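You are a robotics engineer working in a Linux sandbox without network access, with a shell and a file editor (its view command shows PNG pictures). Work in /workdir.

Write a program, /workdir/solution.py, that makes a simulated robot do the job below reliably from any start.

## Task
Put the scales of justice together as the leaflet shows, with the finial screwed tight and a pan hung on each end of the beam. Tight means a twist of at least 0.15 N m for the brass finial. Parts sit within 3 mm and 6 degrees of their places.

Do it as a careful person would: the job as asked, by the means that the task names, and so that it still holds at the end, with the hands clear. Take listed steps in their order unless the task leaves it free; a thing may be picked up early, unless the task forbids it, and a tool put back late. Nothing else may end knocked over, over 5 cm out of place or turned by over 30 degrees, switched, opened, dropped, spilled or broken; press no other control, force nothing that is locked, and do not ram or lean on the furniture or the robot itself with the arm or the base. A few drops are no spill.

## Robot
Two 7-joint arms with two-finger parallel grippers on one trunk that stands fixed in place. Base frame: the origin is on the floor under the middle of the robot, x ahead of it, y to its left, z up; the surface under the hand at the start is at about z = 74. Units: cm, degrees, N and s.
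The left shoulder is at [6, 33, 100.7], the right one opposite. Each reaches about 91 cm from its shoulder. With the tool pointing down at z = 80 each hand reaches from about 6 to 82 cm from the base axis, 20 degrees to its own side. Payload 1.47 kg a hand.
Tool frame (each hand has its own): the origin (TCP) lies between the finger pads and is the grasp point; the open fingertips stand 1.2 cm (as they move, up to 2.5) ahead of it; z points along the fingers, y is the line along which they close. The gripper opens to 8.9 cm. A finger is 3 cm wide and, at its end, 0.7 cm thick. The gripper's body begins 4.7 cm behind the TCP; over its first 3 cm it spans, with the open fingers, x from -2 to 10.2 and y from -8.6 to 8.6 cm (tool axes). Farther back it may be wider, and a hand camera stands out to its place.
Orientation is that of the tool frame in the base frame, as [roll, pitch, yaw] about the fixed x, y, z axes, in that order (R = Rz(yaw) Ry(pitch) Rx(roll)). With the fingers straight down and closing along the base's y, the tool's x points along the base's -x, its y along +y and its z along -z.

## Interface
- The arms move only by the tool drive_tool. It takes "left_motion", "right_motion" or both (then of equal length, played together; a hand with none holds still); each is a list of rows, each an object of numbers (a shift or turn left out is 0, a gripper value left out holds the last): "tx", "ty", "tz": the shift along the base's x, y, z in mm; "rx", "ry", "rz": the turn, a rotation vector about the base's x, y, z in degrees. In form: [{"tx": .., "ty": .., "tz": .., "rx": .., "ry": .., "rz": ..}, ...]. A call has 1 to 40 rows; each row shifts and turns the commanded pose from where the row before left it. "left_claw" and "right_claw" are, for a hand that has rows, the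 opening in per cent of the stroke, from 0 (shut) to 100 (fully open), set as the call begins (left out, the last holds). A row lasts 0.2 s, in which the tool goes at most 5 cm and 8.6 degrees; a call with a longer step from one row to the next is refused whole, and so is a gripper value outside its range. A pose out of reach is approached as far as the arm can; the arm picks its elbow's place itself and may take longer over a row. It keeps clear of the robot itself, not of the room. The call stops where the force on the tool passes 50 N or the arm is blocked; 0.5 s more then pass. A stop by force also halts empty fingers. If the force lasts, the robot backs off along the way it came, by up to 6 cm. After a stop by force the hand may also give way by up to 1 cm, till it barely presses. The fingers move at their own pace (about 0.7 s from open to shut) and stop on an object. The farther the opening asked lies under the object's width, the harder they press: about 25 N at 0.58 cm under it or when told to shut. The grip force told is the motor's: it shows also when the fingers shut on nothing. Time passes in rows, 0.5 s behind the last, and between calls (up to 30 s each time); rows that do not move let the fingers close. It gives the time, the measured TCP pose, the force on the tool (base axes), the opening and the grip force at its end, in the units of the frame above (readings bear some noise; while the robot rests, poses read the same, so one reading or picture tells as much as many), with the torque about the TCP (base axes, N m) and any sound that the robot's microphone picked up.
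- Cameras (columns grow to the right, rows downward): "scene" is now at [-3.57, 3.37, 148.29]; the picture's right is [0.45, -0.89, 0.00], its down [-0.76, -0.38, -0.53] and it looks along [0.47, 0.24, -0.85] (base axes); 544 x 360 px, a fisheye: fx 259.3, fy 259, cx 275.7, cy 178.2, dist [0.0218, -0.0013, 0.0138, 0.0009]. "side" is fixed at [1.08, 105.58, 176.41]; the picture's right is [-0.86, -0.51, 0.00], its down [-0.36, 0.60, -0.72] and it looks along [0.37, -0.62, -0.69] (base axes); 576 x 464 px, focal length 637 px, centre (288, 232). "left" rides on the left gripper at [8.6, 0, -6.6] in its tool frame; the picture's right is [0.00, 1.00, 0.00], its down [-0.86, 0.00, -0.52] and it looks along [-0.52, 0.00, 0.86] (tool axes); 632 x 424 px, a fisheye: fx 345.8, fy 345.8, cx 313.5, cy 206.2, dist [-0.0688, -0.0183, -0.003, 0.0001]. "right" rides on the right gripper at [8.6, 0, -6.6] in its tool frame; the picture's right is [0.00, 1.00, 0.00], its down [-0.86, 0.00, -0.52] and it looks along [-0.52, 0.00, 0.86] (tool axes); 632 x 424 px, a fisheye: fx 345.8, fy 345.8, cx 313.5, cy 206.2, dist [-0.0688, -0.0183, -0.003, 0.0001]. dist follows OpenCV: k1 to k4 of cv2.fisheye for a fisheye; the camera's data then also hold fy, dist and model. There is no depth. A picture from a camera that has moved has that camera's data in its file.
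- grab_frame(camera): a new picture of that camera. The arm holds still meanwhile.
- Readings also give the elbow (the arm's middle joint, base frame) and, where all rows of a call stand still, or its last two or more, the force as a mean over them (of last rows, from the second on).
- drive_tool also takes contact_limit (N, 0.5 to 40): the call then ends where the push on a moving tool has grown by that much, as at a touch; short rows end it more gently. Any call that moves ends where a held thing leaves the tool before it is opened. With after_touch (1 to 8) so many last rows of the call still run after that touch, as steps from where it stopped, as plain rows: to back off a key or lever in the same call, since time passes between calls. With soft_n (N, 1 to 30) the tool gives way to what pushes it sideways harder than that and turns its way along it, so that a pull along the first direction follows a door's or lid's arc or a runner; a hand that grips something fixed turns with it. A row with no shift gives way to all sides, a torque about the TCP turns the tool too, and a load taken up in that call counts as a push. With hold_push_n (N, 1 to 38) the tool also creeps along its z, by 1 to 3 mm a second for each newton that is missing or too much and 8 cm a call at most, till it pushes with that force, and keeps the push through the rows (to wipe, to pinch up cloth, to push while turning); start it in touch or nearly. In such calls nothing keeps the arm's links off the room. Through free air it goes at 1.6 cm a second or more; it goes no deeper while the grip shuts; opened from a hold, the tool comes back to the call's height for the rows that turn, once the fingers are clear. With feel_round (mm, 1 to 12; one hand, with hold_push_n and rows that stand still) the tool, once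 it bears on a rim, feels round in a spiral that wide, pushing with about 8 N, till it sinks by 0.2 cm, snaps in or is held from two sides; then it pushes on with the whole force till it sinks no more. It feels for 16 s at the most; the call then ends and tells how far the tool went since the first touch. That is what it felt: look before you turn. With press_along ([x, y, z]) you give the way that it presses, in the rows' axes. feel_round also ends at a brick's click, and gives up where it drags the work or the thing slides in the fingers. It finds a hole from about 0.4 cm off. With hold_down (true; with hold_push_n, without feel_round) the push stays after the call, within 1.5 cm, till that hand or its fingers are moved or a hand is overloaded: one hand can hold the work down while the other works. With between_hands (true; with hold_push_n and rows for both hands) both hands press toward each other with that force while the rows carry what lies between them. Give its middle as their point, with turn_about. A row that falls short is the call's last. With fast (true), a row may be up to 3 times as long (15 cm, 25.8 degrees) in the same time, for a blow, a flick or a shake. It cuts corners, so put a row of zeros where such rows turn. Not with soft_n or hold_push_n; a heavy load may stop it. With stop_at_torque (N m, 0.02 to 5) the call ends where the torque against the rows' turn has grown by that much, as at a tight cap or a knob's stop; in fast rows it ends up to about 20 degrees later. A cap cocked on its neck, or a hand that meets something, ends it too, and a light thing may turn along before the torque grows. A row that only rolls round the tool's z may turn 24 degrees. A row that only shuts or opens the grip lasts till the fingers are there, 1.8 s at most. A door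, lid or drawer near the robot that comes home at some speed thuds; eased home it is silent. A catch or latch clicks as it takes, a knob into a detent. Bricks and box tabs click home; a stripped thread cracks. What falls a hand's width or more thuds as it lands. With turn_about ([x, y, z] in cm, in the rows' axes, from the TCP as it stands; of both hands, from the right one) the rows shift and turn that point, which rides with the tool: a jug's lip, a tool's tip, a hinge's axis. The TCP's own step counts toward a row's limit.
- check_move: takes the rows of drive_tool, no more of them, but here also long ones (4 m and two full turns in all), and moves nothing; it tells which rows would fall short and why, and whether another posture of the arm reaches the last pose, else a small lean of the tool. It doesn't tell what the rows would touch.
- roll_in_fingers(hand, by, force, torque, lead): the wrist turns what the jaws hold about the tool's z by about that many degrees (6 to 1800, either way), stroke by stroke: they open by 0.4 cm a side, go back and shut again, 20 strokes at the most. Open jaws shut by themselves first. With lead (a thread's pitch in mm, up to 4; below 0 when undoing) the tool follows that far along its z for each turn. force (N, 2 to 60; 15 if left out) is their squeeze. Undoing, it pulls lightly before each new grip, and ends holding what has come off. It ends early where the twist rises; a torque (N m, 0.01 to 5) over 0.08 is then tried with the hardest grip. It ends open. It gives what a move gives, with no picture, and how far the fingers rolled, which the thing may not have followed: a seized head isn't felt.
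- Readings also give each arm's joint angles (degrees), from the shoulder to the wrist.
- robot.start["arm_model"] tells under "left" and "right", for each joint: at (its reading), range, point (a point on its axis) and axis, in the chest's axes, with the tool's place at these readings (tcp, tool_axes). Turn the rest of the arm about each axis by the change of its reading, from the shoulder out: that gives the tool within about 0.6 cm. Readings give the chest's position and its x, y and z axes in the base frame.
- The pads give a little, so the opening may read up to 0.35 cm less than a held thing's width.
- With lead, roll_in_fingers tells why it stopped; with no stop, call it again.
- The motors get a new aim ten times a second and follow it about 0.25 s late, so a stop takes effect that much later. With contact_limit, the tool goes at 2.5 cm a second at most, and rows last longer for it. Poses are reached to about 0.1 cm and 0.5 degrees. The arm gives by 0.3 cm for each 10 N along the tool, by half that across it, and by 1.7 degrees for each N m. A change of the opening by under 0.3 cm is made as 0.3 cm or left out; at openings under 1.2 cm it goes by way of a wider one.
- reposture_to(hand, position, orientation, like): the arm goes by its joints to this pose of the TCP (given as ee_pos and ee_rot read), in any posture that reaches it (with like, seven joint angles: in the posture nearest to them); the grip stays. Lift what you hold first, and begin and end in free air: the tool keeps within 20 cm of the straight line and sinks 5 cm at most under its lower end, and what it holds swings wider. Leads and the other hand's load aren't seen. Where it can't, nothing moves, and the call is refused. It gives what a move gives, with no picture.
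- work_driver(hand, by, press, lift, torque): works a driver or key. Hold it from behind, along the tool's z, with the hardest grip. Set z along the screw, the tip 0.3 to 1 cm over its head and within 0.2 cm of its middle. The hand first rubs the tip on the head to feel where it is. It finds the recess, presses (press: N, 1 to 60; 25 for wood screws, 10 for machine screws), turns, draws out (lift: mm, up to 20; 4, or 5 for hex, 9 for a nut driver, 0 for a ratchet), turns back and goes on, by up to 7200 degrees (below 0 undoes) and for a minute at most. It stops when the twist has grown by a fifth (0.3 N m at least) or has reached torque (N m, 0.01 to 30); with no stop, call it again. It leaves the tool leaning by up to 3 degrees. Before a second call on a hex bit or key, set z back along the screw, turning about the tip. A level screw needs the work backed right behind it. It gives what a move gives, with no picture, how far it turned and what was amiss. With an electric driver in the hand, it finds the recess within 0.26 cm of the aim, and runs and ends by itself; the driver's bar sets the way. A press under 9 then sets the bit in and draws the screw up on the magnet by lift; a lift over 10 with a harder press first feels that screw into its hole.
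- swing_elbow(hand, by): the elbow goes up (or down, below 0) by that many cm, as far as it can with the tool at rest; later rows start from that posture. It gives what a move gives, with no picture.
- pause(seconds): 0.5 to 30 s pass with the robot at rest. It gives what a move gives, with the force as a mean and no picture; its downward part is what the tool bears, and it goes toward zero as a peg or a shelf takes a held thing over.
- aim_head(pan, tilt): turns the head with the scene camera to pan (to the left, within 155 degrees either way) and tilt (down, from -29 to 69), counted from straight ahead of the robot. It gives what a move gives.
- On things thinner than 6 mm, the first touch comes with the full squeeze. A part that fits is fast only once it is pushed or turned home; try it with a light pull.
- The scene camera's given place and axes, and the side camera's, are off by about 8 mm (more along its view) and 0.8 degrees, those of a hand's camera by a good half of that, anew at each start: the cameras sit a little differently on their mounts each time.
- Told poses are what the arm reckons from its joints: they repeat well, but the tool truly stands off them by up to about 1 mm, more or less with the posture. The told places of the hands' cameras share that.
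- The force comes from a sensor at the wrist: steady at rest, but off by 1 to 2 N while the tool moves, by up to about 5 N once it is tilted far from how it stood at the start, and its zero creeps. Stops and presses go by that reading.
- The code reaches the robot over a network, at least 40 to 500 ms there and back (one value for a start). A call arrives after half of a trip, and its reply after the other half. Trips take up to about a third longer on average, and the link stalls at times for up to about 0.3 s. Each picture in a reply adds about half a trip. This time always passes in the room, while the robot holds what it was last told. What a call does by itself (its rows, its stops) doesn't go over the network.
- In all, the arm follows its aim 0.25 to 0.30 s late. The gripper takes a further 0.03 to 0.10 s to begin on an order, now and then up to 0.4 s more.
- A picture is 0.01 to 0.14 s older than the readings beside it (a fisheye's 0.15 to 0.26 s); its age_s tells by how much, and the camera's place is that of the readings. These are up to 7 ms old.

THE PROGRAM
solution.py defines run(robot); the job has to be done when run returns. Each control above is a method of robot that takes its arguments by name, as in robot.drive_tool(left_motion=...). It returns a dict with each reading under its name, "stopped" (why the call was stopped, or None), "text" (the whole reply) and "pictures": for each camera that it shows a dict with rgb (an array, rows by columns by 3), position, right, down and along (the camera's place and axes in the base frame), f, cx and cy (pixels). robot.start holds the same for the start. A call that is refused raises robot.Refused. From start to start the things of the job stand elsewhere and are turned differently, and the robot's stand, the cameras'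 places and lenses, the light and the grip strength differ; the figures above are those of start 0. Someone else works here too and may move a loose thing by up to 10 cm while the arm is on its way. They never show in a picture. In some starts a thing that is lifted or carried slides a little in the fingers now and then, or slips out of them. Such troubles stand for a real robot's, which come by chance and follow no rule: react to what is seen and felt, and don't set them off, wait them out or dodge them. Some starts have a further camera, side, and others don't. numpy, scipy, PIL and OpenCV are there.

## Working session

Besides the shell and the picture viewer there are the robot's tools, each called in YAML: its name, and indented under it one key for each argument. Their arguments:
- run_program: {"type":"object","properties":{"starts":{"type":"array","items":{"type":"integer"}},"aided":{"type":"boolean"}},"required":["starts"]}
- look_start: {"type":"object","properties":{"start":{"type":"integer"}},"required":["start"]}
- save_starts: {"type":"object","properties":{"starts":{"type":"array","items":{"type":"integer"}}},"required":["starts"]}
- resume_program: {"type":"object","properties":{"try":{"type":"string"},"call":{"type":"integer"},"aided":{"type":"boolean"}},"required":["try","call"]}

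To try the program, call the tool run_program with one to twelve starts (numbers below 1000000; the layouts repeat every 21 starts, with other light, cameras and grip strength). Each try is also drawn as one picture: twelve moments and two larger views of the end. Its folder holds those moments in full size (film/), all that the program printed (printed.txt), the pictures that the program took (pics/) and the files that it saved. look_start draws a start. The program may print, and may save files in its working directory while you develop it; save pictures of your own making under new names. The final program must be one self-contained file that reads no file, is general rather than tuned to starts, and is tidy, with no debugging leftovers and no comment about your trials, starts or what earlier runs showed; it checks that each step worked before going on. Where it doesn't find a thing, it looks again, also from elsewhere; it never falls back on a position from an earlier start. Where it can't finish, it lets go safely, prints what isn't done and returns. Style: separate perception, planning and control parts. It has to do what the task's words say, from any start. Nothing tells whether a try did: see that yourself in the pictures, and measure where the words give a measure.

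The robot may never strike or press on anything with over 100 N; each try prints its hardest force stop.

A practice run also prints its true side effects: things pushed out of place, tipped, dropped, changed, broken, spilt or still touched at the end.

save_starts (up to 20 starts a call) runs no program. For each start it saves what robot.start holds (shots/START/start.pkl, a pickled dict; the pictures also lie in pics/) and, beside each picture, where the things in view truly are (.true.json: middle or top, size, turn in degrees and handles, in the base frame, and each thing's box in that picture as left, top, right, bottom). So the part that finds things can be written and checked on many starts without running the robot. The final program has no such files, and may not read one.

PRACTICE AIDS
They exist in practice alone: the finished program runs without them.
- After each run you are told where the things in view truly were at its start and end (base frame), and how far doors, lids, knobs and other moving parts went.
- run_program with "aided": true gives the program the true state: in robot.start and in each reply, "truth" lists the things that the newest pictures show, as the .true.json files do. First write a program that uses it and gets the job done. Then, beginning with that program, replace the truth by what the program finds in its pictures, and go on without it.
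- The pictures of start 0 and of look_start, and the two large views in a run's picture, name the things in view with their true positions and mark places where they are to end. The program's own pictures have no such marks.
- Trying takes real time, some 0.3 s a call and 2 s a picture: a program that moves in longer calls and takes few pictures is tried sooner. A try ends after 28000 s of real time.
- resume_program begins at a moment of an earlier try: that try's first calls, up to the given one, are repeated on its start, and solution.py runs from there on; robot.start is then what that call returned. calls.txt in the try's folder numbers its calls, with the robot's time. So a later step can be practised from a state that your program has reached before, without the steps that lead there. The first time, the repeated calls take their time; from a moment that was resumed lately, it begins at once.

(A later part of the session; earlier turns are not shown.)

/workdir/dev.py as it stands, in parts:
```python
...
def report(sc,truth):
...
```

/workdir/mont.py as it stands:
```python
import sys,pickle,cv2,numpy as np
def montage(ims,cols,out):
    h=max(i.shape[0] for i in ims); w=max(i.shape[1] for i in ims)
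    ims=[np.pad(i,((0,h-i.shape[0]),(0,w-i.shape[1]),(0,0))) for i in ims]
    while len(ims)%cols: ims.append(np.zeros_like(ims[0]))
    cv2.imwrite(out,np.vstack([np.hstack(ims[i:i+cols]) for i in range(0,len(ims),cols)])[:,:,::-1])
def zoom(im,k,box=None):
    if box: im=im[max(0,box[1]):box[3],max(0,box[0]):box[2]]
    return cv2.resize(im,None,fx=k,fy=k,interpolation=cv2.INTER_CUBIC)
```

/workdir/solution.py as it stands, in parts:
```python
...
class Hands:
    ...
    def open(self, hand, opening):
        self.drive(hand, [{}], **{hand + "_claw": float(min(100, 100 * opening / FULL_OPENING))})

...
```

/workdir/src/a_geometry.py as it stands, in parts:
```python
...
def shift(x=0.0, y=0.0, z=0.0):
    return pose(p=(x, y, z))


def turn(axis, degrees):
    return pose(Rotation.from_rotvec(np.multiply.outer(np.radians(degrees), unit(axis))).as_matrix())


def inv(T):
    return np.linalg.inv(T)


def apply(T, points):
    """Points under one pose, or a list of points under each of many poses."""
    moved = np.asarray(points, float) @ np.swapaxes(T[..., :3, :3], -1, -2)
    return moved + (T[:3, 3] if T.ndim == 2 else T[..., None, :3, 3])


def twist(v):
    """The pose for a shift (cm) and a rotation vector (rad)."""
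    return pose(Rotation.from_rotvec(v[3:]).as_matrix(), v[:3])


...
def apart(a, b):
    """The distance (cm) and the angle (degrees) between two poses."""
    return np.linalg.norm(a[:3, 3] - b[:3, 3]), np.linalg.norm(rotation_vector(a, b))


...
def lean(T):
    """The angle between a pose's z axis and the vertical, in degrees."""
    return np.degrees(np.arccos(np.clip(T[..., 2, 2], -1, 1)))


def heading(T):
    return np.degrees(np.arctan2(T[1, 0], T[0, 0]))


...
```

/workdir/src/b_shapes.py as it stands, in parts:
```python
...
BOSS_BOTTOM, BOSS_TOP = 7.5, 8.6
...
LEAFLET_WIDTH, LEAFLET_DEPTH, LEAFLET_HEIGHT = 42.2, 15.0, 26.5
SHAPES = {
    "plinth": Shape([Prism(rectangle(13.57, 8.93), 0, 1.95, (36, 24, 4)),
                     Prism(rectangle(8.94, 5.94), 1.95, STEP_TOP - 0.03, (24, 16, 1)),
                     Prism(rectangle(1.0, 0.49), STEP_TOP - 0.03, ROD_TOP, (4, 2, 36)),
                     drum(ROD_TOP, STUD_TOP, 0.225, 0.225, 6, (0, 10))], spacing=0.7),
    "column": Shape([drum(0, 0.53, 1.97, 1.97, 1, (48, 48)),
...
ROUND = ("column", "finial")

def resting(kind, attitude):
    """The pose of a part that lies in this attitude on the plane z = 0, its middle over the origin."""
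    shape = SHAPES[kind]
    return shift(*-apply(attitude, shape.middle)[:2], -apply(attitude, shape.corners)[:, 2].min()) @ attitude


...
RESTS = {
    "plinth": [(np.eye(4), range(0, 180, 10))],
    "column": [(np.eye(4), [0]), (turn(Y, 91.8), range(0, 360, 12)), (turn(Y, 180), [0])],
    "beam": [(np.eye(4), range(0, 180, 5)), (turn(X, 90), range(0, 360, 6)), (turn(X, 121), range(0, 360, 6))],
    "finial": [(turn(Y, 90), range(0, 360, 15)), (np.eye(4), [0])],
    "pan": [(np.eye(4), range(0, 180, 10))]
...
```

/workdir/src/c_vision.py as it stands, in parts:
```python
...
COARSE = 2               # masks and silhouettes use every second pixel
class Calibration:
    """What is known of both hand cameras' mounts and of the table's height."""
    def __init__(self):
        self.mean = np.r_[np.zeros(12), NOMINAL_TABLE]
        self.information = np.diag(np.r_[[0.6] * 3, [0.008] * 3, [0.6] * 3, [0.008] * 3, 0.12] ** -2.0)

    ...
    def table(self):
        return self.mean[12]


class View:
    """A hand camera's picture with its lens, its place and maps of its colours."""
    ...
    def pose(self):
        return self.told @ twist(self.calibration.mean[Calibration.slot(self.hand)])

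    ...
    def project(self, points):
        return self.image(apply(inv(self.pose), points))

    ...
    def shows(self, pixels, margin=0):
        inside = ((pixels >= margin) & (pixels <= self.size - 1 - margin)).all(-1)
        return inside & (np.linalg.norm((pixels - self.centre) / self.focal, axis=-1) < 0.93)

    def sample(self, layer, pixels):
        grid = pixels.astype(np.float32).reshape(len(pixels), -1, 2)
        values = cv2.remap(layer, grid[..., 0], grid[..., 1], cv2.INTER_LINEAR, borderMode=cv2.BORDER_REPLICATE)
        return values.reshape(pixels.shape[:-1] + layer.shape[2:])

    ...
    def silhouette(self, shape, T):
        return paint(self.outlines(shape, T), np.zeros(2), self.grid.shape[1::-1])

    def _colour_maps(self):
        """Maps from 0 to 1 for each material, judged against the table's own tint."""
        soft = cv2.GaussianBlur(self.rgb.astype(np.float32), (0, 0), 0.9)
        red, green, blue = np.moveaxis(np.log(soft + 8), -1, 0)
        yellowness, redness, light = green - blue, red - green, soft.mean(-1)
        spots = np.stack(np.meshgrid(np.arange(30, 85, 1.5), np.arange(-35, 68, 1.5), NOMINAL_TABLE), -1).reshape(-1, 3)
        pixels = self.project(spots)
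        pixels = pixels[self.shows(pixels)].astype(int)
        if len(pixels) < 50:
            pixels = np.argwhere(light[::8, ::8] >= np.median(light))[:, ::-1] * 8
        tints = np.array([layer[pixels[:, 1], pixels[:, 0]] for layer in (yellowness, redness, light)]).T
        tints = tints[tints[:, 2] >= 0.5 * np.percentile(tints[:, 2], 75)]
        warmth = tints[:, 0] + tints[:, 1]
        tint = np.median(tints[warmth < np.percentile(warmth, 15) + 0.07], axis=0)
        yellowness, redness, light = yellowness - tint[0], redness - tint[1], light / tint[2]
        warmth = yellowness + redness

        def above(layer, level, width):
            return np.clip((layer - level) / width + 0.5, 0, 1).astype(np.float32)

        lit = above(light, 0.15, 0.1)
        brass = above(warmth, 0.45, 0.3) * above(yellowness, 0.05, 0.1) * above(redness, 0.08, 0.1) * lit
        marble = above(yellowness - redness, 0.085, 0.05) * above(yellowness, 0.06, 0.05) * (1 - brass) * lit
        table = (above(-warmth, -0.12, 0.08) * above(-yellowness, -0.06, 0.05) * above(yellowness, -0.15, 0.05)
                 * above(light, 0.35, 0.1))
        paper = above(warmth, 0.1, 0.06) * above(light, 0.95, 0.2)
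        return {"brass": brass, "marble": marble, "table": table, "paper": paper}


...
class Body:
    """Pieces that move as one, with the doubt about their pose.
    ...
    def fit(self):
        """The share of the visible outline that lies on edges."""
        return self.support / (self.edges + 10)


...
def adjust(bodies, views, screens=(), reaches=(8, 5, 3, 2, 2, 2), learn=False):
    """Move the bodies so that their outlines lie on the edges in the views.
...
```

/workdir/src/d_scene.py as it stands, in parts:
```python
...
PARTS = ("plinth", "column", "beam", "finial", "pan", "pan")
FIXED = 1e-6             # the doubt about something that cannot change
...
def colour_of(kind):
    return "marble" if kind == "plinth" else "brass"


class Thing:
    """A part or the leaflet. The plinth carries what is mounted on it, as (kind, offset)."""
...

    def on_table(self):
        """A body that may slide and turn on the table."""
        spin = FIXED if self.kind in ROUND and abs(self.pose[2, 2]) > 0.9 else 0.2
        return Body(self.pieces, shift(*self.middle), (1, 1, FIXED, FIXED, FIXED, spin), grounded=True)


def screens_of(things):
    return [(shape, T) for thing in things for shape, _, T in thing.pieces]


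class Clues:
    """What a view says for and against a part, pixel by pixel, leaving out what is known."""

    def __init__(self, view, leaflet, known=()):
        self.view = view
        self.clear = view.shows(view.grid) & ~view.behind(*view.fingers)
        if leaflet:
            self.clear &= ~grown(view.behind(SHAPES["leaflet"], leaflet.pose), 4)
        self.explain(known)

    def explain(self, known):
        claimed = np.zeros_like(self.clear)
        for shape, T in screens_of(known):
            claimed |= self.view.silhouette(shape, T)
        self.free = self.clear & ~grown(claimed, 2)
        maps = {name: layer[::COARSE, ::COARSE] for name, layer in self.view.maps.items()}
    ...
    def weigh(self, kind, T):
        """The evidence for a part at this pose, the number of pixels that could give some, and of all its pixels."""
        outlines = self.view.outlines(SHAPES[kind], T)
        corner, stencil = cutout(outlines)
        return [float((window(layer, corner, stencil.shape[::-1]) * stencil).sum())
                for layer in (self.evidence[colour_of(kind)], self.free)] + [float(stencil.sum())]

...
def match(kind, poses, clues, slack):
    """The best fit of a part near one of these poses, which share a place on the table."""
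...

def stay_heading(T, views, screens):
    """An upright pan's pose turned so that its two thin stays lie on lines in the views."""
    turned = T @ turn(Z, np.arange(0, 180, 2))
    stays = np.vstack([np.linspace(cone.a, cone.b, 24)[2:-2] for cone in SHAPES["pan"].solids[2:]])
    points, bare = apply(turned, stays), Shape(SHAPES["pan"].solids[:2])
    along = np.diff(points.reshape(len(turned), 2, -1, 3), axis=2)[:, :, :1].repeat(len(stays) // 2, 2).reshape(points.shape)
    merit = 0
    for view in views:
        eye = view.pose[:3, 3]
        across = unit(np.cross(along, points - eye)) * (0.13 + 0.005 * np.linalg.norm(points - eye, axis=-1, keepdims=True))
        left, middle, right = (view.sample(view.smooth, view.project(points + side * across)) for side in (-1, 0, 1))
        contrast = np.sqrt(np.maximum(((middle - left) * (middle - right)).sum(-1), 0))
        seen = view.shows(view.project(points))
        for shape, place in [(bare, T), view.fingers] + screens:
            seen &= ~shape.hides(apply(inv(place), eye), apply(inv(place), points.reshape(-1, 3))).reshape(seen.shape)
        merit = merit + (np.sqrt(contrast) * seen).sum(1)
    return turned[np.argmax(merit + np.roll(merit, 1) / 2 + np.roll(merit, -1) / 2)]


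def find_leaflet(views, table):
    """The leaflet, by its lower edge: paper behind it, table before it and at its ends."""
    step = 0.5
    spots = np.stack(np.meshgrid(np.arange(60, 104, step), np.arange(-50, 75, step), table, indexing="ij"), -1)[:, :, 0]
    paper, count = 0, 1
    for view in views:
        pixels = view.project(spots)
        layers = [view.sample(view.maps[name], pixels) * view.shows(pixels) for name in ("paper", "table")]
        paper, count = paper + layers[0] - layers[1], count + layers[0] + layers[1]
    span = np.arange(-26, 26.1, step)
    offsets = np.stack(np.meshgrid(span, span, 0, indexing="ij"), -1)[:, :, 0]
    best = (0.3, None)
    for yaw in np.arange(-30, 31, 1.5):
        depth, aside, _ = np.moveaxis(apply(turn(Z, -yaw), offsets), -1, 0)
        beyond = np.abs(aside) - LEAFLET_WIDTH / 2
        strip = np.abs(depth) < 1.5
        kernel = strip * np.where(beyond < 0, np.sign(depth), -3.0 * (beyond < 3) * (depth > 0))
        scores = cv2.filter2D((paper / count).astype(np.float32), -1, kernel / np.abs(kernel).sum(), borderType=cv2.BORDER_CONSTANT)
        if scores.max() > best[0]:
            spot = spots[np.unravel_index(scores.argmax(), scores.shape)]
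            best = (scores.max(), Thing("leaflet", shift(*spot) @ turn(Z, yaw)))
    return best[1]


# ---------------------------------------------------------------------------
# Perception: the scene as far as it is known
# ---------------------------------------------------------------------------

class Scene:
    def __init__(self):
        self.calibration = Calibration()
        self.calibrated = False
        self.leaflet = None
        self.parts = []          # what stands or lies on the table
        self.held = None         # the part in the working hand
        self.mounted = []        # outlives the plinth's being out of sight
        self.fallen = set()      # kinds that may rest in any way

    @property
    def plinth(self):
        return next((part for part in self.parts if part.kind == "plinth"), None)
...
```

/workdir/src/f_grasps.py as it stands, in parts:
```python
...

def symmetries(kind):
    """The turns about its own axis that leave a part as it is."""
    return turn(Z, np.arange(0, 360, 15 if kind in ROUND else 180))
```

View /workdir/v/a.png

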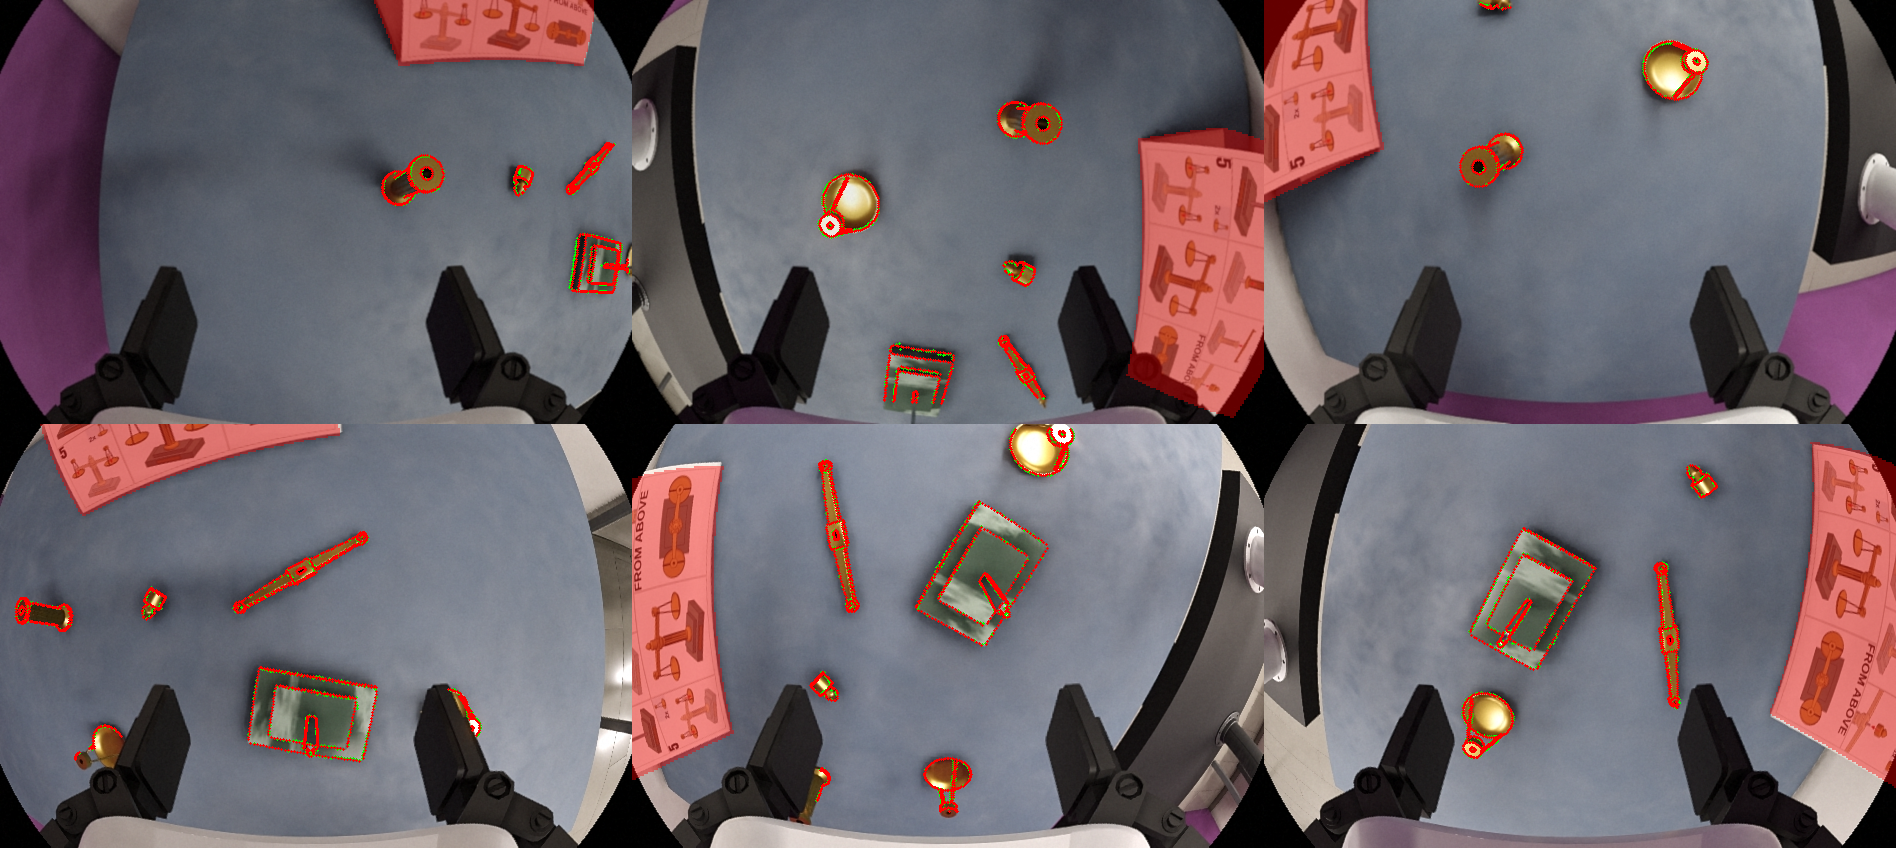

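```bash
cd /workdir && python3 - <<'E'
import json,glob
zs=set()
for f in glob.glob('shots/*/pics/*true.json')+glob.glob('shots/*/*true.json'):
    d=json.load(open(f)); d=d if isinstance(d,list) else d.get('things',d)
    for t in d:
        if isinstance(t,dict) and 'foot_top_z' in t: zs.add(t['foot_top_z'][0])
print(zs)
import pickle,numpy as np
for r in ('007','009','010','013'):
    for f in glob.glob(f'runs/{r}*/log.pkl'):
        L=pickle.load(open(f,'rb')); print(f,[(p['cam'],p['tag']) for p in L], L[0].keys())
E
cat xlib.py; cat runs/013*/solution.py | tail -60
```

```text
{74.0}
runs/007_start20/log.pkl [('left', ''), ('left', ''), ('left', ''), ('left', ''), ('left', 'over'), ('left', ''), ('left', 'over'), ('left', ''), ('left', 'over'), ('left', ''), ('left', 'over'), ('left', ''), ('left', 'over'), ('left', ''), ('left', 'over'), ('left', ''), ('left', 'over'), ('left', ''), ('left', 'over'), ('left', ''), ('left', 'over'), ('left', ''), ('left', 'over'), ('left', ''), ('left', 'over'), ('left', ''), ('left', 'over'), ('left', ''), ('left', 'over'), ('left', ''), ('left', '')] dict_keys(['position', 'right', 'down', 'along', 'f', 'cx', 'cy', 'fy', 'dist', 'model', 'age_s', 'rgb', 'tag', 'cam', 'truth', 'tcp'])
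runs/009_start20/log.pkl [('left', ''), ('left', ''), ('left', ''), ('left', 'beam'), ('left', ''), ('left', ''), ('left', 'beamover'), ('left', ''), ('left', ''), ('left', 'beamover'), ('left', ''), ('left', ''), ('left', 'beamover'), ('left', ''), ('left', ''), ('left', 'beamover'), ('left', ''), ('left', ''), ('left', 'beamover'), ('left', ''), ('left', ''), ('left', 'beamover'), ('left', ''), ('left', ''), ('left', 'beamover'), ('left', ''), ('left', ''), ('left', 'beamover'), ('left', ''), ('left', ''), ('left', 'beamover'), ('left', ''), ('left', ''), ('left', 'beamover'), ('left', ''), ('left', ''), ('left', 'beamover'), ('left', ''), ('left', ''), ('left', 'beamover'), ('left', ''), ('left', ''), ('left', '')] dict_keys(['position', 'right', 'down', 'along', 'f', 'cx', 'cy', 'fy', 'dist', 'model', 'age_s', 'rgb', 'tag', 'cam', 'truth', 'tcp'])
runs/010_start20/log.pkl [('left', ''), ('left', ''), ('left', ''), ('left', 'fin'), ('left', 'fin'), ('left', ''), ('left', ''), ('left', ''), ('left', ''), ('left', ''), ('left', 'fin'), ('left', ''), ('left', ''), ('left', 'finover'), ('left', '')] dict_keys(['position', 'right', 'down', 'along', 'f', 'cx', 'cy', 'fy', 'dist', 'model', 'age_s', 'rgb', 'tag', 'cam', 'truth', 'tcp'])
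runs/013_start20/log.pkl [('left', ''), ('left', 'asm'), ('left', 'asm'), ('left', ''), ('left', 'pan'), ('left', ''), ('left', ''), ('left', 'panover'), ('left', ''), ('left', 'panover'), ('left', ''), ('left', 'panover'), ('left', ''), ('left', 'panover'), ('left', ''), ('left', ''), ('left', 'panover'), ('left', ''), ('left', ''), ('left', 'panover'), ('left', ''), ('left', ''), ('left', 'panover'), ('left', ''), ('left', ''), ('left', 'panover'), ('left', ''), ('left', ''), ('left', 'panover'), ('left', ''), ('left', ''), ('left', ''), ('left', 'asm')] dict_keys(['position', 'right', 'down', 'along', 'f', 'cx', 'cy', 'fy', 'dist', 'model', 'age_s', 'rgb', 'tag', 'cam', 'truth', 'tcp'])
def things(b,cam):
    p=b.grab(cam); t=p['truth']
    return t['things'] if isinstance(t,dict) else t
def find(b,cam,name,near=None):
    L=[t for t in things(b,cam) if name in t['name']]
    if near is not None: L.sort(key=lambda t:np.hypot(t['centre'][0]-near[0],t['centre'][1]-near[1]))
    t=L[0] if L else None
    if t: print('  truth',t['name'],t['centre'],t['yaw'],t['tilt'])
    return t
def st(b,h,tag=''):
    r=b.last
    print(tag,'t',r['time_s'],'p',r[h+'_ee_pos'],r[h+'_ee_rot'],'F',r[h+'_contact_force'],'T',r[h+'_wrist_torque'],'w',r[h+'_grip_width'],r[h+'_gripper_force'],'stop',r['stopped'])
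def drive(b,h,rows,claw=None,**k):
    if claw is not None: k[h+'_claw']=claw
    return b.call('drive_tool',**{h+'_motion':rows},**k)
def mv(b,h,p,R=None,claw=None,step=4.0,turn=8.0,**k):
    if R is None: R=b.pose(h)[1]
    rows=b.rows(h,p,R,step,turn)
    for i in range(0,len(rows),40): r=drive(b,h,rows[i:i+40],claw,**k)
    p1,R1=b.pose(h)
    return np.round(p1-p,2),round(np.degrees(Rot.from_matrix(R1@R.T).magnitude()),2)
def snap(b,cam,tag):
    p=b.grab(cam,tag); p['w']={h:b.last[h+'_grip_width'] for h in('left','right')}; p['tools']={h:b.pose(h) for h in('left','right')}
    return p
def tail(b):
    t=b.last['text'].split('\n')
    print('   >>',' | '.join(l for l in t if not l.startswith(('left_','right_','chest','head','time_s'))))
def axes(P):
    a=np.radians(P['yaw']); u=np.array([np.cos(a),np.sin(a)]); return np.array(P['centre'][:2]),u,np.array([-u[1],u[0]])
def tip(w): return -2.97+np.sqrt(5.47**2-(w-1.9)**2/4)
def view(b,h,target,dist,R,tag,up=106):
    p=np.asarray(target)-R@CAMA*dist-R@CAMP
    p0,R0=b.pose(h)
    if p0[2]<up-1: b.move(h,[p0[0]-(p0[0]>70)*5,p0[1],up])
    if goto(b,h,[p[0]-(p[0]>65)*6,p[1],max(up,p[2])],R):
        b.move(h,p,R); b.call('pause',seconds=0.5); b.grab(h,tag)
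def things(b,cam):
    p=b.grab(cam); t=p['truth']
    return t['things'] if isinstance(t,dict) else t
def find(b,cam,name,near=None):
    L=[t for t in things(b,cam) if name in t['name']]
    if near is not None: L.sort(key=lambda t:np.hypot(t['centre'][0]-near[0],t['centre'][1]-near[1]))
    t=L[0] if L else None
    if t: print('  truth',t['name'],t['centre'],t['yaw'],t['tilt'])
    return t
def st(b,h,tag=''):
    r=b.last
    print(tag,'t',r['time_s'],'p',r[h+'_ee_pos'],r[h+'_ee_rot'],'F',r[h+'_contact_force'],'T',r[h+'_wrist_torque'],'w',r[h+'_grip_width'],r[h+'_gripper_force'],'stop',r['stopped'])
def drive(b,h,rows,claw=None,**k):
    if claw is not None: k[h+'_claw']=claw
    return b.call('drive_tool',**{h+'_motion':rows},**k)
def mv(b,h,p,R=None,claw=None,step=4.0,turn=8.0,**k):
    if R is None: R=b.pose(h)[1]
    rows=b.rows(h,p,R,step,turn)
    for i in range(0,len(rows),40): r=drive(b,h,rows[i:i+40],claw,**k)
    p1,R1=b.pose(h)
    return np.round(p1-p,2),round(np.degrees(Rot.from_matrix(R1@R.T).magnitude()),2)
def snap(b,cam,tag):
    p=b.grab(cam,tag); p['w']={h:b.last[h+'_grip_width'] for h in('left','right')}; p['tools']={h:b.pose(h) for h in('left','right')}
    return p
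def tail(b):
    t=b.last['text'].split('\n')
    print('   >>',' | '.join(l for l in t if not l.startswith(('left_','right_','chest','head','time_s'))))
def axes(P):
    a=np.radians(P['yaw']); u=np.array([np.cos(a),np.sin(a)]); return np.array(P['centre'][:2]),u,np.array([-u[1],u[0]])
def tip(w): return -2.97+np.sqrt(5.47**2-(w-1.9)**2/4)
def run(robot):
    b=Bot(robot); h='left'
    drive(b,h,[{}],50); st(b,h); p1,R=b.pose(h); mv(b,h,[p1[0],p1[1],104]); 
    P=find(b,h,'plinth'); p,u,v=axes(P)
    view(b,h,[*p,89],17,down(107+180,-10),'asm',up=104); view(b,h,[*p,89],17,down(107+180-30,50),'asm',up=104); mv(b,h,b.pose(h)[0]+[0,0,12])
    goto(b,h,[65,33,104],down(180)); N=find(b,h,'pan',[65,33]); c,a,_=axes(N)
    R=down(N['yaw']-90); mv(b,h,[*c,90],R,claw=50); mv(b,h,[*c,74+7.7+2.49],R,step=1); st(b,h); drive(b,h,[{}],0); st(b,h); snap(b,h,'pan')
    mv(b,h,[*c,94.2],R); b.call('pause',seconds=1); st(b,h); find(b,h,'pan',c)
    R=down(P['yaw']-90); pin=p+8.5*u
    pin=p-8.5*u; out=-u
    mv(b,h,[*(pin+7*out+[0,10]),94.2],R); mv(b,h,[*(pin+7*out),94.2],R); mv(b,h,[*pin,94.2],R,step=2); st(b,h); find(b,h,'pan',pin)
    for du,dv in [(0,0),(.1,0),(.2,0),(.3,0),(-.2,0),(0,.2),(0,.3),(0,-.2),(0,0)]:
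        q=pin+du*u+dv*v
        if b.last[h+'_grip_width']<1: break
        mv(b,h,[*q,94.5],R); e=mv(b,h,[*q,93.6],R,step=.3)
        snap(b,h,'panover')
        e2=mv(b,h,[*q,91],R,step=0.2,contact_limit=2.5)
        print((du,dv),e[0],e2[0]); st(b,h); find(b,h,'pan',pin)
        if b.pose(h)[0][2]>92.2:
            drive(b,h,[{}],hold_push_n=3,feel_round=4); st(b,h); tail(b); find(b,h,'pan',pin)
        if (du,dv)!=(0,0) or len(b.log)<12: p1,_=b.pose(h); mv(b,h,[p1[0],p1[1],94],step=1); st(b,h,'up')
    drive(b,h,[{}],45); p1,_=b.pose(h); mv(b,h,[p1[0],p1[1],104]); b.call('pause',seconds=2); find(b,h,'pan',pin); find(b,h,'plinth')
    view(b,h,[*pin,88],19,down(107+180,20),'asm',up=104)
    b.dump()
```

```bash
cd /workdir && python3 - <<'E'
s=open('src/d_scene.py').read()
s=s[:s.index('def find_leaflet')]
s=s.replace('''    def on_table(self):
        """A body that may slide and turn on the table."""
        spin = FIXED if self.kind in ROUND and abs(self.pose[2, 2]) > 0.9 else 0.2
        return Body(self.pieces, shift(*self.middle), (1, 1, FIXED, FIXED, FIXED, spin), grounded=True)
''','''    def on_table(self, rise=FIXED):
        """A body that may slide and turn on the table. Pans that hang from it swing, and are left out."""
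        spin = FIXED if self.kind in ROUND and abs(self.pose[2, 2]) > 0.9 else 0.2
        pieces = [piece for i, piece in enumerate(self.pieces) if i == 0 or piece[0] is not SHAPES["pan"]]
        return Body(pieces, shift(*self.middle), (1, 1, rise, FIXED, FIXED, spin), grounded=True)
''')
s=s.replace('''    def __init__(self, view, leaflet, known=()):''','''    def __init__(self, view, leaflet, screens=()):''')
s=s.replace('''        self.explain(known)

    def explain(self, known):
        claimed = np.zeros_like(self.clear)
        for shape, T in screens_of(known):
            claimed |= self.view.silhouette(shape, T)
''','''        self.explain(screens)

    def explain(self, screens):
        claimed = np.zeros_like(self.clear)
        for shape, T in screens:
            if apply(inv(self.view.pose) @ T, shape.middle)[2] > 0:
                claimed |= self.view.silhouette(shape, T)
''')
s=s.replace('''def stay_heading(''','''def nudge_match(kind, T, clue, frame, steps):
    """Nudge a pose by ever finer steps (twists in a frame) while its silhouette gains by it."""
    best = clue.weigh(kind, T)[0]
    for scale in (1, 1, 1, 0.5, 0.5, 0.5, 0.25, 0.25, 0.125):
        for step in np.vstack([steps, np.negative(steps)]):
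            nudged = frame @ twist(scale * step) @ inv(frame) @ T
            score = clue.weigh(kind, nudged)[0]
            if score > 1.005 * best + 1:
                best, T = score, nudged
    return T


def stay_heading(''')
s+='''def find_leaflet(views, table):
    """The leaflet, by its lower edge: it covers the table behind that, but not before it or beside it."""
    step = 0.5
    spots = np.stack(np.meshgrid(np.arange(60, 104, step), np.arange(-50, 75, step), table, indexing="ij"), -1)[:, :, 0]
    covered, count = 0, 0.5
    for view in views:
        pixels = view.project(spots)
        seen = view.shows(pixels) * view.sample(Clues(view, None).clear.astype(np.float32), pixels / COARSE)
        covered, count = covered + seen * (1 - 2 * view.sample(view.maps["table"], pixels)), count + seen
    span = np.arange(-26, 26.1, step)
    offsets = np.stack(np.meshgrid(span, span, 0, indexing="ij"), -1)[:, :, 0]
    best, leaflet = 0.4, None
    for yaw in np.arange(-30, 31, 1.5):
        depth, aside, _ = np.moveaxis(apply(turn(Z, -yaw), offsets), -1, 0)
        beyond = np.abs(aside) - LEAFLET_WIDTH / 2
        kernel = (np.abs(depth) < 1.5) * np.where(beyond < 0, np.sign(depth), -3.0 * (beyond < 3) * (depth > 0))
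        scores = cv2.filter2D((covered / count).astype(np.float32), -1, kernel / np.abs(kernel).sum(),
                              borderType=cv2.BORDER_CONSTANT)
        if scores.max() > best:
            spot = spots[np.unravel_index(scores.argmax(), scores.shape)]
            best, leaflet = scores.max(), Thing("leaflet", shift(*spot) @ turn(Z, yaw))
    return leaflet


# ---------------------------------------------------------------------------
# Perception: the scene as far as it is known
# ---------------------------------------------------------------------------

GOOD_FIT = 0.4           # the least share of a part's outline that has to lie on edges
IN_HAND_DOUBT = (0.5, 0.15, 0.5, 0.015, 0.15, 0.04)
IN_HAND_STEPS = np.diag([0.4, 0, 0.4, 0, 0.08, 0])[[0, 2, 4]]


class Scene:
    def __init__(self):
        self.calibration = Calibration()
        self.calibrated = False
        self.leaflet = None
        self.parts = []          # what stands or lies on the table
        self.held = None         # the part in the working hand
        self.mounted = []        # shared with the plinth, and kept while that is lost from sight
        self.fallen = set()      # kinds that may rest in any way

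    @property
    def plinth(self):
        return next((part for part in self.parts if part.kind == "plinth"), None)

    @property
    def missing(self):
        kinds = list(PARTS)
        for kind in [part.kind for part in self.others()] + [kind for kind, _ in self.mounted]:
            kinds.remove(kind)
        return kinds

    def others(self, *things):
        return [part for part in self.parts + [self.held] if part and part not in things]

    def screens(self, thing):
        """All that may cover a thing in a picture, with what is mounted on it."""
        return screens_of(self.others(thing)) + screens_of([thing])[1:]

    def survey(self, views):
        """Find the leaflet and all parts afresh. The first survey also calibrates the cameras."""
        self.parts = []
        self.leaflet = self.leaflet or find_leaflet(views, self.calibration.table)
        for _ in range(3):
            found = self._detect(views)
            if found and not self.calibrated:
                self._calibrate(found, views)
            for thing in found:
                self._confirm(thing, [thing.pose], views)
            self.fallen.update(self.missing)

    def update(self, view):
        """Forget the parts that a view shows to be gone, and find them if it shows where they went."""
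        clue = Clues(view, self.leaflet)
        for part in list(self.parts):
            if view.shows(view.project(part.middle)):
                clue.explain(self.screens(part))
                score, free, whole = clue.weigh(part.kind, part.pose)
                if free > max(0.4 * whole, 40) and score < 0.05 * free:
                    self.parts.remove(part)
        if self.missing:
            for thing in self._detect([view]):
                self._confirm(thing, [thing.pose], [view])

    def locate(self, thing, view, rise=FIXED):
        """Measure a part on the table closely; it is forgotten if it does not fit."""
        slid = match(thing.kind, [thing.pose], [Clues(view, self.leaflet, self.screens(thing))], 0).pose
        starts = [thing.pose] + [slid] * (apart(slid, thing.pose)[0] > 0.4)
        return self._confirm(thing, starts, [view], rise)

    def locate_held(self, view):
        """Measure how the held part sits in the fingers; tells whether it was seen there."""
        held, screens = self.held, screens_of(self.parts)
        pads = view.tool @ shift(z=1.5)
        bodies = []
        for start in (held.pose, nudge_match(held.kind, held.pose, Clues(view, self.leaflet, screens), pads, IN_HAND_STEPS)):
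            bodies.append(Body(Thing(held.kind, start).pieces, pads, IN_HAND_DOUBT))
            adjust(bodies[-1:], [view], screens, (10, 6, 3, 2, 2))
        best = max(bodies, key=lambda body: body.support)
        if best.fit > GOOD_FIT:
            held.pose = best.pieces[0][2]
        return best.fit > GOOD_FIT

    def deviation(self, index, views):
        """How far a mounted part is seen from its seat, as a pose in the seat's frame, or None."""
        kind, offset = self.mounted[index]
        seat = self.plinth.pose @ offset
        doubt = (0.2, 0.2, 0.5, 0.1, 0.1, 0.2) if kind == "pan" else (0.05, 0.05, 0.5, 0.01, 0.01, 0.1 if kind == "beam" else FIXED)
        body = Body(Thing(kind, seat).pieces, seat @ shift(z=BOSS_BOTTOM * (kind == "pan")), doubt)
        screens = self.screens(self.plinth)
        del screens[index - len(self.mounted)]
        adjust([body], views, screens + screens_of([self.plinth])[:1], (10, 6, 3, 2, 2))
        return inv(seat) @ body.motion @ seat if body.fit > GOOD_FIT else None

    def _calibrate(self, things, views):
        prior = self.calibration.information
        for reaches in ((12, 8, 5, 3), (4, 2, 2)):
            self.calibration.information = prior
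            bodies = [thing.on_table() for thing in things]
            adjust(bodies, views, (), reaches, learn=True)
            for thing, body in zip(things, bodies):
                thing.pose = body.motion @ thing.pose
        self.leaflet = find_leaflet(views, self.calibration.table) or self.leaflet
        self.calibrated = True

    def _confirm(self, thing, starts, views, rise=FIXED):
        """Fit a part to the edges in the views from the best of some poses, or forget it."""
        screens, fits = screens_of(self.others(thing)), []
        for start in starts:
            thing.pose = start
            for reaches in ((10, 6, 3), (3, 2, 2)):
                body = thing.on_table(rise)
                adjust([body], views, screens, reaches)
                thing.pose = body.motion @ thing.pose
                if thing.kind == "pan" and lean(thing.pose) < 10 and reaches[0] > 3:
                    thing.pose = stay_heading(thing.pose, views, screens)
            fits.append((body.support, body.fit, thing.pose))
        _, fit, thing.pose = max(fits, key=lambda fit: fit[0])
        if fit < GOOD_FIT:
            self.parts.remove(thing)
        return fit >= GOOD_FIT

    def _detect(self, views):
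        """Find what is missing among the blobs that nothing known accounts for."""
        clues = [Clues(view, self.leaflet) for view in views]
        found = []
        for colour in ("marble", "brass"):
            kinds = [kind for kind in RESTS if colour_of(kind) == colour]
            if not set(kinds) & set(self.missing):
                continue
            for clue in clues:
                clue.explain(screens_of(self.others()))
            spots = [spot for clue in clues for spot in clue.spots(colour, self.calibration.table + 1.5)]
            tried, finds = [], []
            for _, spot in sorted(spots, key=lambda pair: -pair[0])[:30]:
                if all(np.linalg.norm(spot - other) > 2.5 for other in tried):
                    tried.append(spot)
                    finds.append(max(self._readings(kinds, spot, clues), key=lambda find: find.score))
            taken = [part.cloud for part in self.parts]
            for find in sorted(finds, key=lambda find: -find.score):
                thing = Thing(find.kind, find.pose)
                if find.fill > 0.35 and all(cKDTree(cloud).query(thing.cloud)[0].min() > 0.3 for cloud in taken):
                    taken.append(thing.cloud)
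                    if find.kind in self.missing:
                        self._enter(thing, clues)
                        found.append(thing)
        return found

    def _readings(self, kinds, spot, clues):
        """The best fit at a spot of each kind in each of its likely rests."""
        for kind in kinds:
            for attitude, yaws in RESTS[kind][:None if kind in self.fallen else 1 + (kind == "finial")]:
                place = shift(*spot[:2], self.calibration.table) @ turn(Z, np.array(yaws)) @ resting(kind, attitude)
                yield match(kind, place, clues, 0.2 if self.calibrated else 0.8)

    def _enter(self, thing, clues):
        """Take up a found part. The plinth is turned so that what is mounted on it shows."""
        def shown(T):
            return sum(clue.weigh(kind, T @ offset)[0] for kind, offset in self.mounted for clue in clues)

        if thing.kind == "plinth":
            thing.mounted = self.mounted
            thing.pose = max(thing.pose @ symmetries("plinth"), key=shown)
        self.parts.append(thing)


'''
open('src/d_scene.py','w').write(s)
s=open('src/c_vision.py').read()
s=s.replace("[0.008] * 3, 0.12]","[0.008] * 3, 0.05]")
s=s.replace('''        paper = above(warmth, 0.1, 0.06) * above(light, 0.95, 0.2)
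''','').replace(', "paper": paper}','}')
open('src/c_vision.py','w').write(s)
s=open('src/f_grasps.py').read()
a=s.index('def symmetries'); sym=s[a:]; s=s[:a]
open('src/f_grasps.py','w').write(s)
s=open('src/b_shapes.py').read()
s=s.replace('def resting(kind',sym+'def resting(kind')
open('src/b_shapes.py','w').write(s)
E
cat > t.py <<'E'
from dev import *
src=open('src/d_scene.py').read()
exec(src.replace("    return leaflet","    print('leaflet score',best); return leaflet").replace("        if fit < GOOD_FIT:","        thing.fit=fit\n        if fit < GOOD_FIT:"))
for s in range(32,38):
    L=pickle.load(open(f'runs/016_start{s}/log.pkl','rb'))
    sc=Scene(); V=[View(p['cam'],p,sc.calibration,*p['hands'][p['cam']]) for p in L]
    t=time.time(); sc.survey(V); print(s,time.time()-t,sc.leaflet.pose[:2,3],heading(sc.leaflet.pose),sc.calibration.mean)
    report(sc,{json.dumps(t):t for p in L for t in p['truth']}.values())
E
python3 t.py
```

```text
leaflet score 0.7150509
leaflet score 0.7741279
32 7.884983062744141 [88.5  7.5] 5.999999999993999 [-0.203  0.508 -0.319 -0.002  0.002 -0.005  0.22   0.204 -0.108 -0.004 -0.006 -0.006 73.973]
   plinth [ 0.04 -0.02 -0.03] 0.5 0.79;   column [-0.05  0.02 -0.03]  0.9;   beam [ 0.03 -0.04  0.01] 0.4 0.84;   pan [ 0.03  0.03 -0.03] 0.0 0.91;   pan [ 0.09  0.02 -0.03] -0.5 0.94;   finial [ 0.08  0.07 -0.  ] -0.2 0.84;
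leaflet score 0.7108018
leaflet score 0.782116
33 7.813241243362427 [86.   8.5] 8.999999999991 [-0.141 -0.094 -0.705 -0.001 -0.001  0.001 -0.004  0.643 -0.117  0.005  0.005 -0.006 73.978]
   plinth [ 0.03  0.04 -0.02] -0.0 0.83;   column [ 0.02 -0.05 -0.02]  0.88;   beam [0.04 0.03 0.02] 0.6 0.8;   pan [ 0.04  0.09 -0.02] 1.1 0.91;   pan [ 0.01 -0.03 -0.02] 0.6 0.92;   finial [-0.03 -0.02  0.  ] 1.2 0.84;   {'name': 'leaflet', 'centre': [95.4, 10.0, 87.3], 'size': [42.0, 19.3, 26.5], 'yaw': -81.0, 'tilt': 0, 'foot_top_z': [74.0, 100.5]}

leaflet score 0.49545205
leaflet score 0.78226876
34 7.9484968185424805 [88. 13.] 5.999999999993999 [-0.079  0.2   -0.509 -0.003 -0.007  0.002 -0.646  0.059 -0.293 -0.002 -0.011  0.001 74.004]
   plinth [ 0.04 -0.25  0.  ] -0.3 0.82;   column [-0.08 -0.11  0.  ]  0.88;   beam [ 0.13 -0.3   0.04] 0.2 0.77;   pan [ 0.04 -0.07  0.  ] -0.0 0.9;   pan [-0.02 -0.22  0.  ] -0.2 0.87;   finial [-0.01 -0.19  0.03] -0.8 0.78;
leaflet score 0.6699766
leaflet score 0.73091626
35 7.65994930267334 [85.  10.5] 2.9999999999969997 [-0.147  0.111  0.033 -0.005  0.001  0.007 -0.398  0.22  -0.161  0.002 -0.001 -0.005 73.983]
   plinth [-0.01 -0.06 -0.02] -0.2 0.81;   column [ 0.05  0.02 -0.02]  0.86;   beam [-0.   -0.12  0.02] 0.1 0.83;   pan [ 0.06  0.04 -0.02] -0.4 0.91;   pan [ 0.09 -0.02 -0.02] 0.4 0.93;   finial [ 0.06 -0.02  0.01] 1.3 0.67;   {'name': 'leaflet', 'centre': [94.2, 11.3, 87.3], 'size': [42.0, 19.3, 26.5], 'yaw': -87.0, 'tilt': 0, 'foot_top_z': [74.0, 100.5]}

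leaflet score 0.74139184
leaflet score 0.7720768
36 7.8250086307525635 [86.5  7.5] 5.999999999993999 [ 0.176 -0.185 -0.534  0.005  0.006  0.008 -0.109  0.362 -0.562  0.005  0.006  0.006 73.974]
   plinth [-0.08 -0.01 -0.03] -0.7 0.79;   column [ 0.02 -0.02 -0.03]  0.86;   beam [-0.11 -0.04  0.01] -0.5 0.86;   pan [-0.09  0.11 -0.03] -0.2 0.91;   pan [-0.19 -0.09 -0.03] -0.9 0.9;   finial [-0.15  0.01 -0.  ] 0.5 0.83;   {'name': 'leaflet', 'centre': [96.0, 8.6, 87.3], 'size': [42.0, 19.3, 26.5], 'yaw': -83.0, 'tilt': 0, 'foot_top_z': [74.0, 100.5]}

leaflet score 0.6451111
leaflet score 0.8049435
37 7.378964185714722 [87.5  7.5] 11.999999999987999 [ 0.006  0.279 -0.604  0.004  0.006  0.     0.707  0.334 -1.039 -0.002  0.002  0.006 73.943]
   plinth [-0.05 -0.1  -0.06] -0.3 0.84;   column [ 0.02 -0.   -0.06]  0.89;   beam [-0.03 -0.09 -0.02] -0.5 0.8;   pan [-0.03 -0.02 -0.06] 0.0 0.83;   pan [-0.04 -0.26 -0.06] 0.4 0.81;   finial [-0.06 -0.02 -0.03] 1.3 0.73;
```

```bash
cd /workdir && cat > t.py <<'E'
from dev import *
for s in (34,37,32):
    L=pickle.load(open(f'runs/016_start{s}/log.pkl','rb'))
    sc=Scene(); V=[View(p['cam'],p,sc.calibration,*p['hands'][p['cam']]) for p in L]
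    sc.survey(V)
    truth={json.dumps(t):t for p in L for t in p['truth']}.values()
    for k in range(3):
        sc.calibration.information=Calibration().information
        sc._calibrate(sc.parts,V); print(sc.calibration.mean)
    report(sc,truth)
    for v in V:
        out=[]
        for t in sc.parts:
            b=t.on_table(); adjust([b],[v],screens_of(sc.others(t)),(6,3,2,2))
            if b.support>40: out.append((t.kind,(apply(b.motion,t.middle)-t.middle)[:2].round(2).tolist()))
        print(v.hand,out)
E
python3 t.py
```

```text
[-0.082  0.194 -0.509 -0.004 -0.007  0.002 -0.642  0.058 -0.295 -0.002 -0.012  0.001 74.008]
[-0.081  0.194 -0.513 -0.004 -0.007  0.002 -0.643  0.061 -0.298 -0.002 -0.012  0.001 74.011]
[-0.081  0.198 -0.514 -0.004 -0.007  0.002 -0.644  0.061 -0.299 -0.002 -0.012  0.001 74.012]
   plinth [ 0.03 -0.19  0.01] -0.3 0;   column [-0.07 -0.12  0.01]  0;   beam [ 0.13 -0.29  0.05] 0.2 0;   pan [ 0.05 -0.05  0.01] -0.0 0;   pan [-0.02 -0.22  0.01] -0.2 0;   finial [ 0.   -0.16  0.04] -0.5 0;
left [('plinth', [-0.02, 0.03]), ('pan', [-0.06, -0.11]), ('pan', [-0.03, -0.02]), ('column', [-0.05, -0.05]), ('beam', [-0.06, -0.05]), ('finial', [-0.03, -0.02])]
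left [('plinth', [-0.03, 0.01]), ('pan', [-0.05, -0.04]), ('pan', [-0.02, -0.04]), ('column', [-0.03, -0.01]), ('finial', [-0.09, -0.04])]
left [('plinth', [0.18, -0.52]), ('pan', [-0.01, -0.01]), ('column', [0.01, 0.01]), ('finial', [0.0, -0.02])]
right [('plinth', [-0.03, -0.03]), ('pan', [0.0, 0.02]), ('pan', [-0.02, 0.03]), ('column', [-0.02, 0.03]), ('beam', [-0.02, 0.04]), ('finial', [0.02, -0.04])]
right [('plinth', [0.03, -0.06]), ('pan', [0.0, -0.01]), ('pan', [0.07, -0.01]), ('column', [0.03, 0.01]), ('beam', [0.04, -0.04]), ('finial', [0.16, -0.06])]
right [('plinth', [0.01, -0.0]), ('pan', [0.04, 0.01]), ('beam', [0.05, -0.02])]
[ 0.007  0.27  -0.577  0.004  0.006  0.     0.719  0.332 -1.015 -0.001  0.002  0.006 73.914]
[ 0.006  0.266 -0.556  0.004  0.006  0.     0.721  0.324 -0.992 -0.002  0.002  0.006 73.89 ]
[ 0.004  0.262 -0.538  0.004  0.006  0.     0.721  0.322 -0.978 -0.001  0.002  0.006 73.871]
   plinth [-0.05 -0.12 -0.13] -0.3 0;   column [ 0.03  0.02 -0.13]  0;   beam [-0.01 -0.09 -0.09] -0.5 0;   pan [-0.04 -0.01 -0.13] 0.1 0;   pan [-0.05 -0.27 -0.13] 0.1 0;   finial [-0.05 -0.   -0.1 ] 1.5 0;
left [('plinth', [0.01, -0.02]), ('column', [-0.03, -0.06]), ('beam', [-0.01, -0.12]), ('finial', [-0.0, -0.08])]
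left [('plinth', [-0.02, 0.03]), ('pan', [-0.01, 0.02]), ('column', [-0.03, 0.0]), ('beam', [-0.02, -0.04]), ('finial', [0.01, 0.03])]
left [('pan', [0.05, -0.02]), ('column', [0.04, -0.01])]
right [('plinth', [-0.04, 0.01]), ('pan', [-0.07, -0.04]), ('column', [-0.02, -0.0]), ('beam', [-0.03, 0.0]), ('pan', [0.02, -0.02]), ('finial', [-0.03, 0.02])]
right [('plinth', [0.01, 0.02]), ('pan', [0.03, 0.04]), ('column', [0.07, -0.03]), ('beam', [0.02, -0.01]), ('pan', [-0.01, 0.04]), ('finial', [0.03, -0.02])]
right [('plinth', [0.03, 0.01]), ('beam', [0.0, 0.06]), ('pan', [0.01, 0.03]), ('finial', [0.01, 0.05])]
[-0.204  0.505 -0.3   -0.002  0.002 -0.005  0.219  0.2   -0.089 -0.004 -0.006 -0.006 73.956]
[-0.203  0.501 -0.287 -0.002  0.002 -0.005  0.218  0.197 -0.078 -0.004 -0.006 -0.006 73.944]
[-0.205  0.499 -0.275 -0.002  0.002 -0.005  0.217  0.195 -0.067 -0.004 -0.006 -0.006 73.933]
   plinth [ 0.05  0.01 -0.07] 0.4 0;   column [-0.05  0.04 -0.07]  0;   beam [ 0.04 -0.08 -0.03] 0.4 0;   pan [ 0.04  0.06 -0.07] 0.0 0;   pan [ 0.09 -0.01 -0.07] -0.5 0;   finial [ 0.09  0.11 -0.04] -0.2 0;
left [('plinth', [-0.02, -0.06]), ('pan', [-0.01, -0.04]), ('pan', [-0.0, -0.13]), ('column', [-0.03, -0.06]), ('beam', [-0.02, -0.08]), ('finial', [-0.04, -0.03])]
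left [('plinth', [-0.0, -0.04]), ('pan', [-0.01, -0.03]), ('column', [-0.01, -0.03]), ('finial', [-0.05, -0.05])]
left [('plinth', [0.03, -0.05]), ('pan', [0.03, -0.05]), ('column', [0.0, -0.05]), ('finial', [0.08, -0.06])]
right [('plinth', [-0.01, -0.04]), ('pan', [-0.0, 0.12]), ('pan', [0.01, 0.04]), ('column', [-0.02, 0.07]), ('beam', [0.01, 0.05]), ('finial', [-0.01, 0.05])]
right [('plinth', [-0.04, -0.02]), ('pan', [-0.0, 0.05]), ('column', [0.03, 0.09]), ('beam', [-0.03, 0.04])]
right [('plinth', [0.01, 0.07]), ('pan', [0.04, 0.07]), ('beam', [0.01, 0.07])]
```

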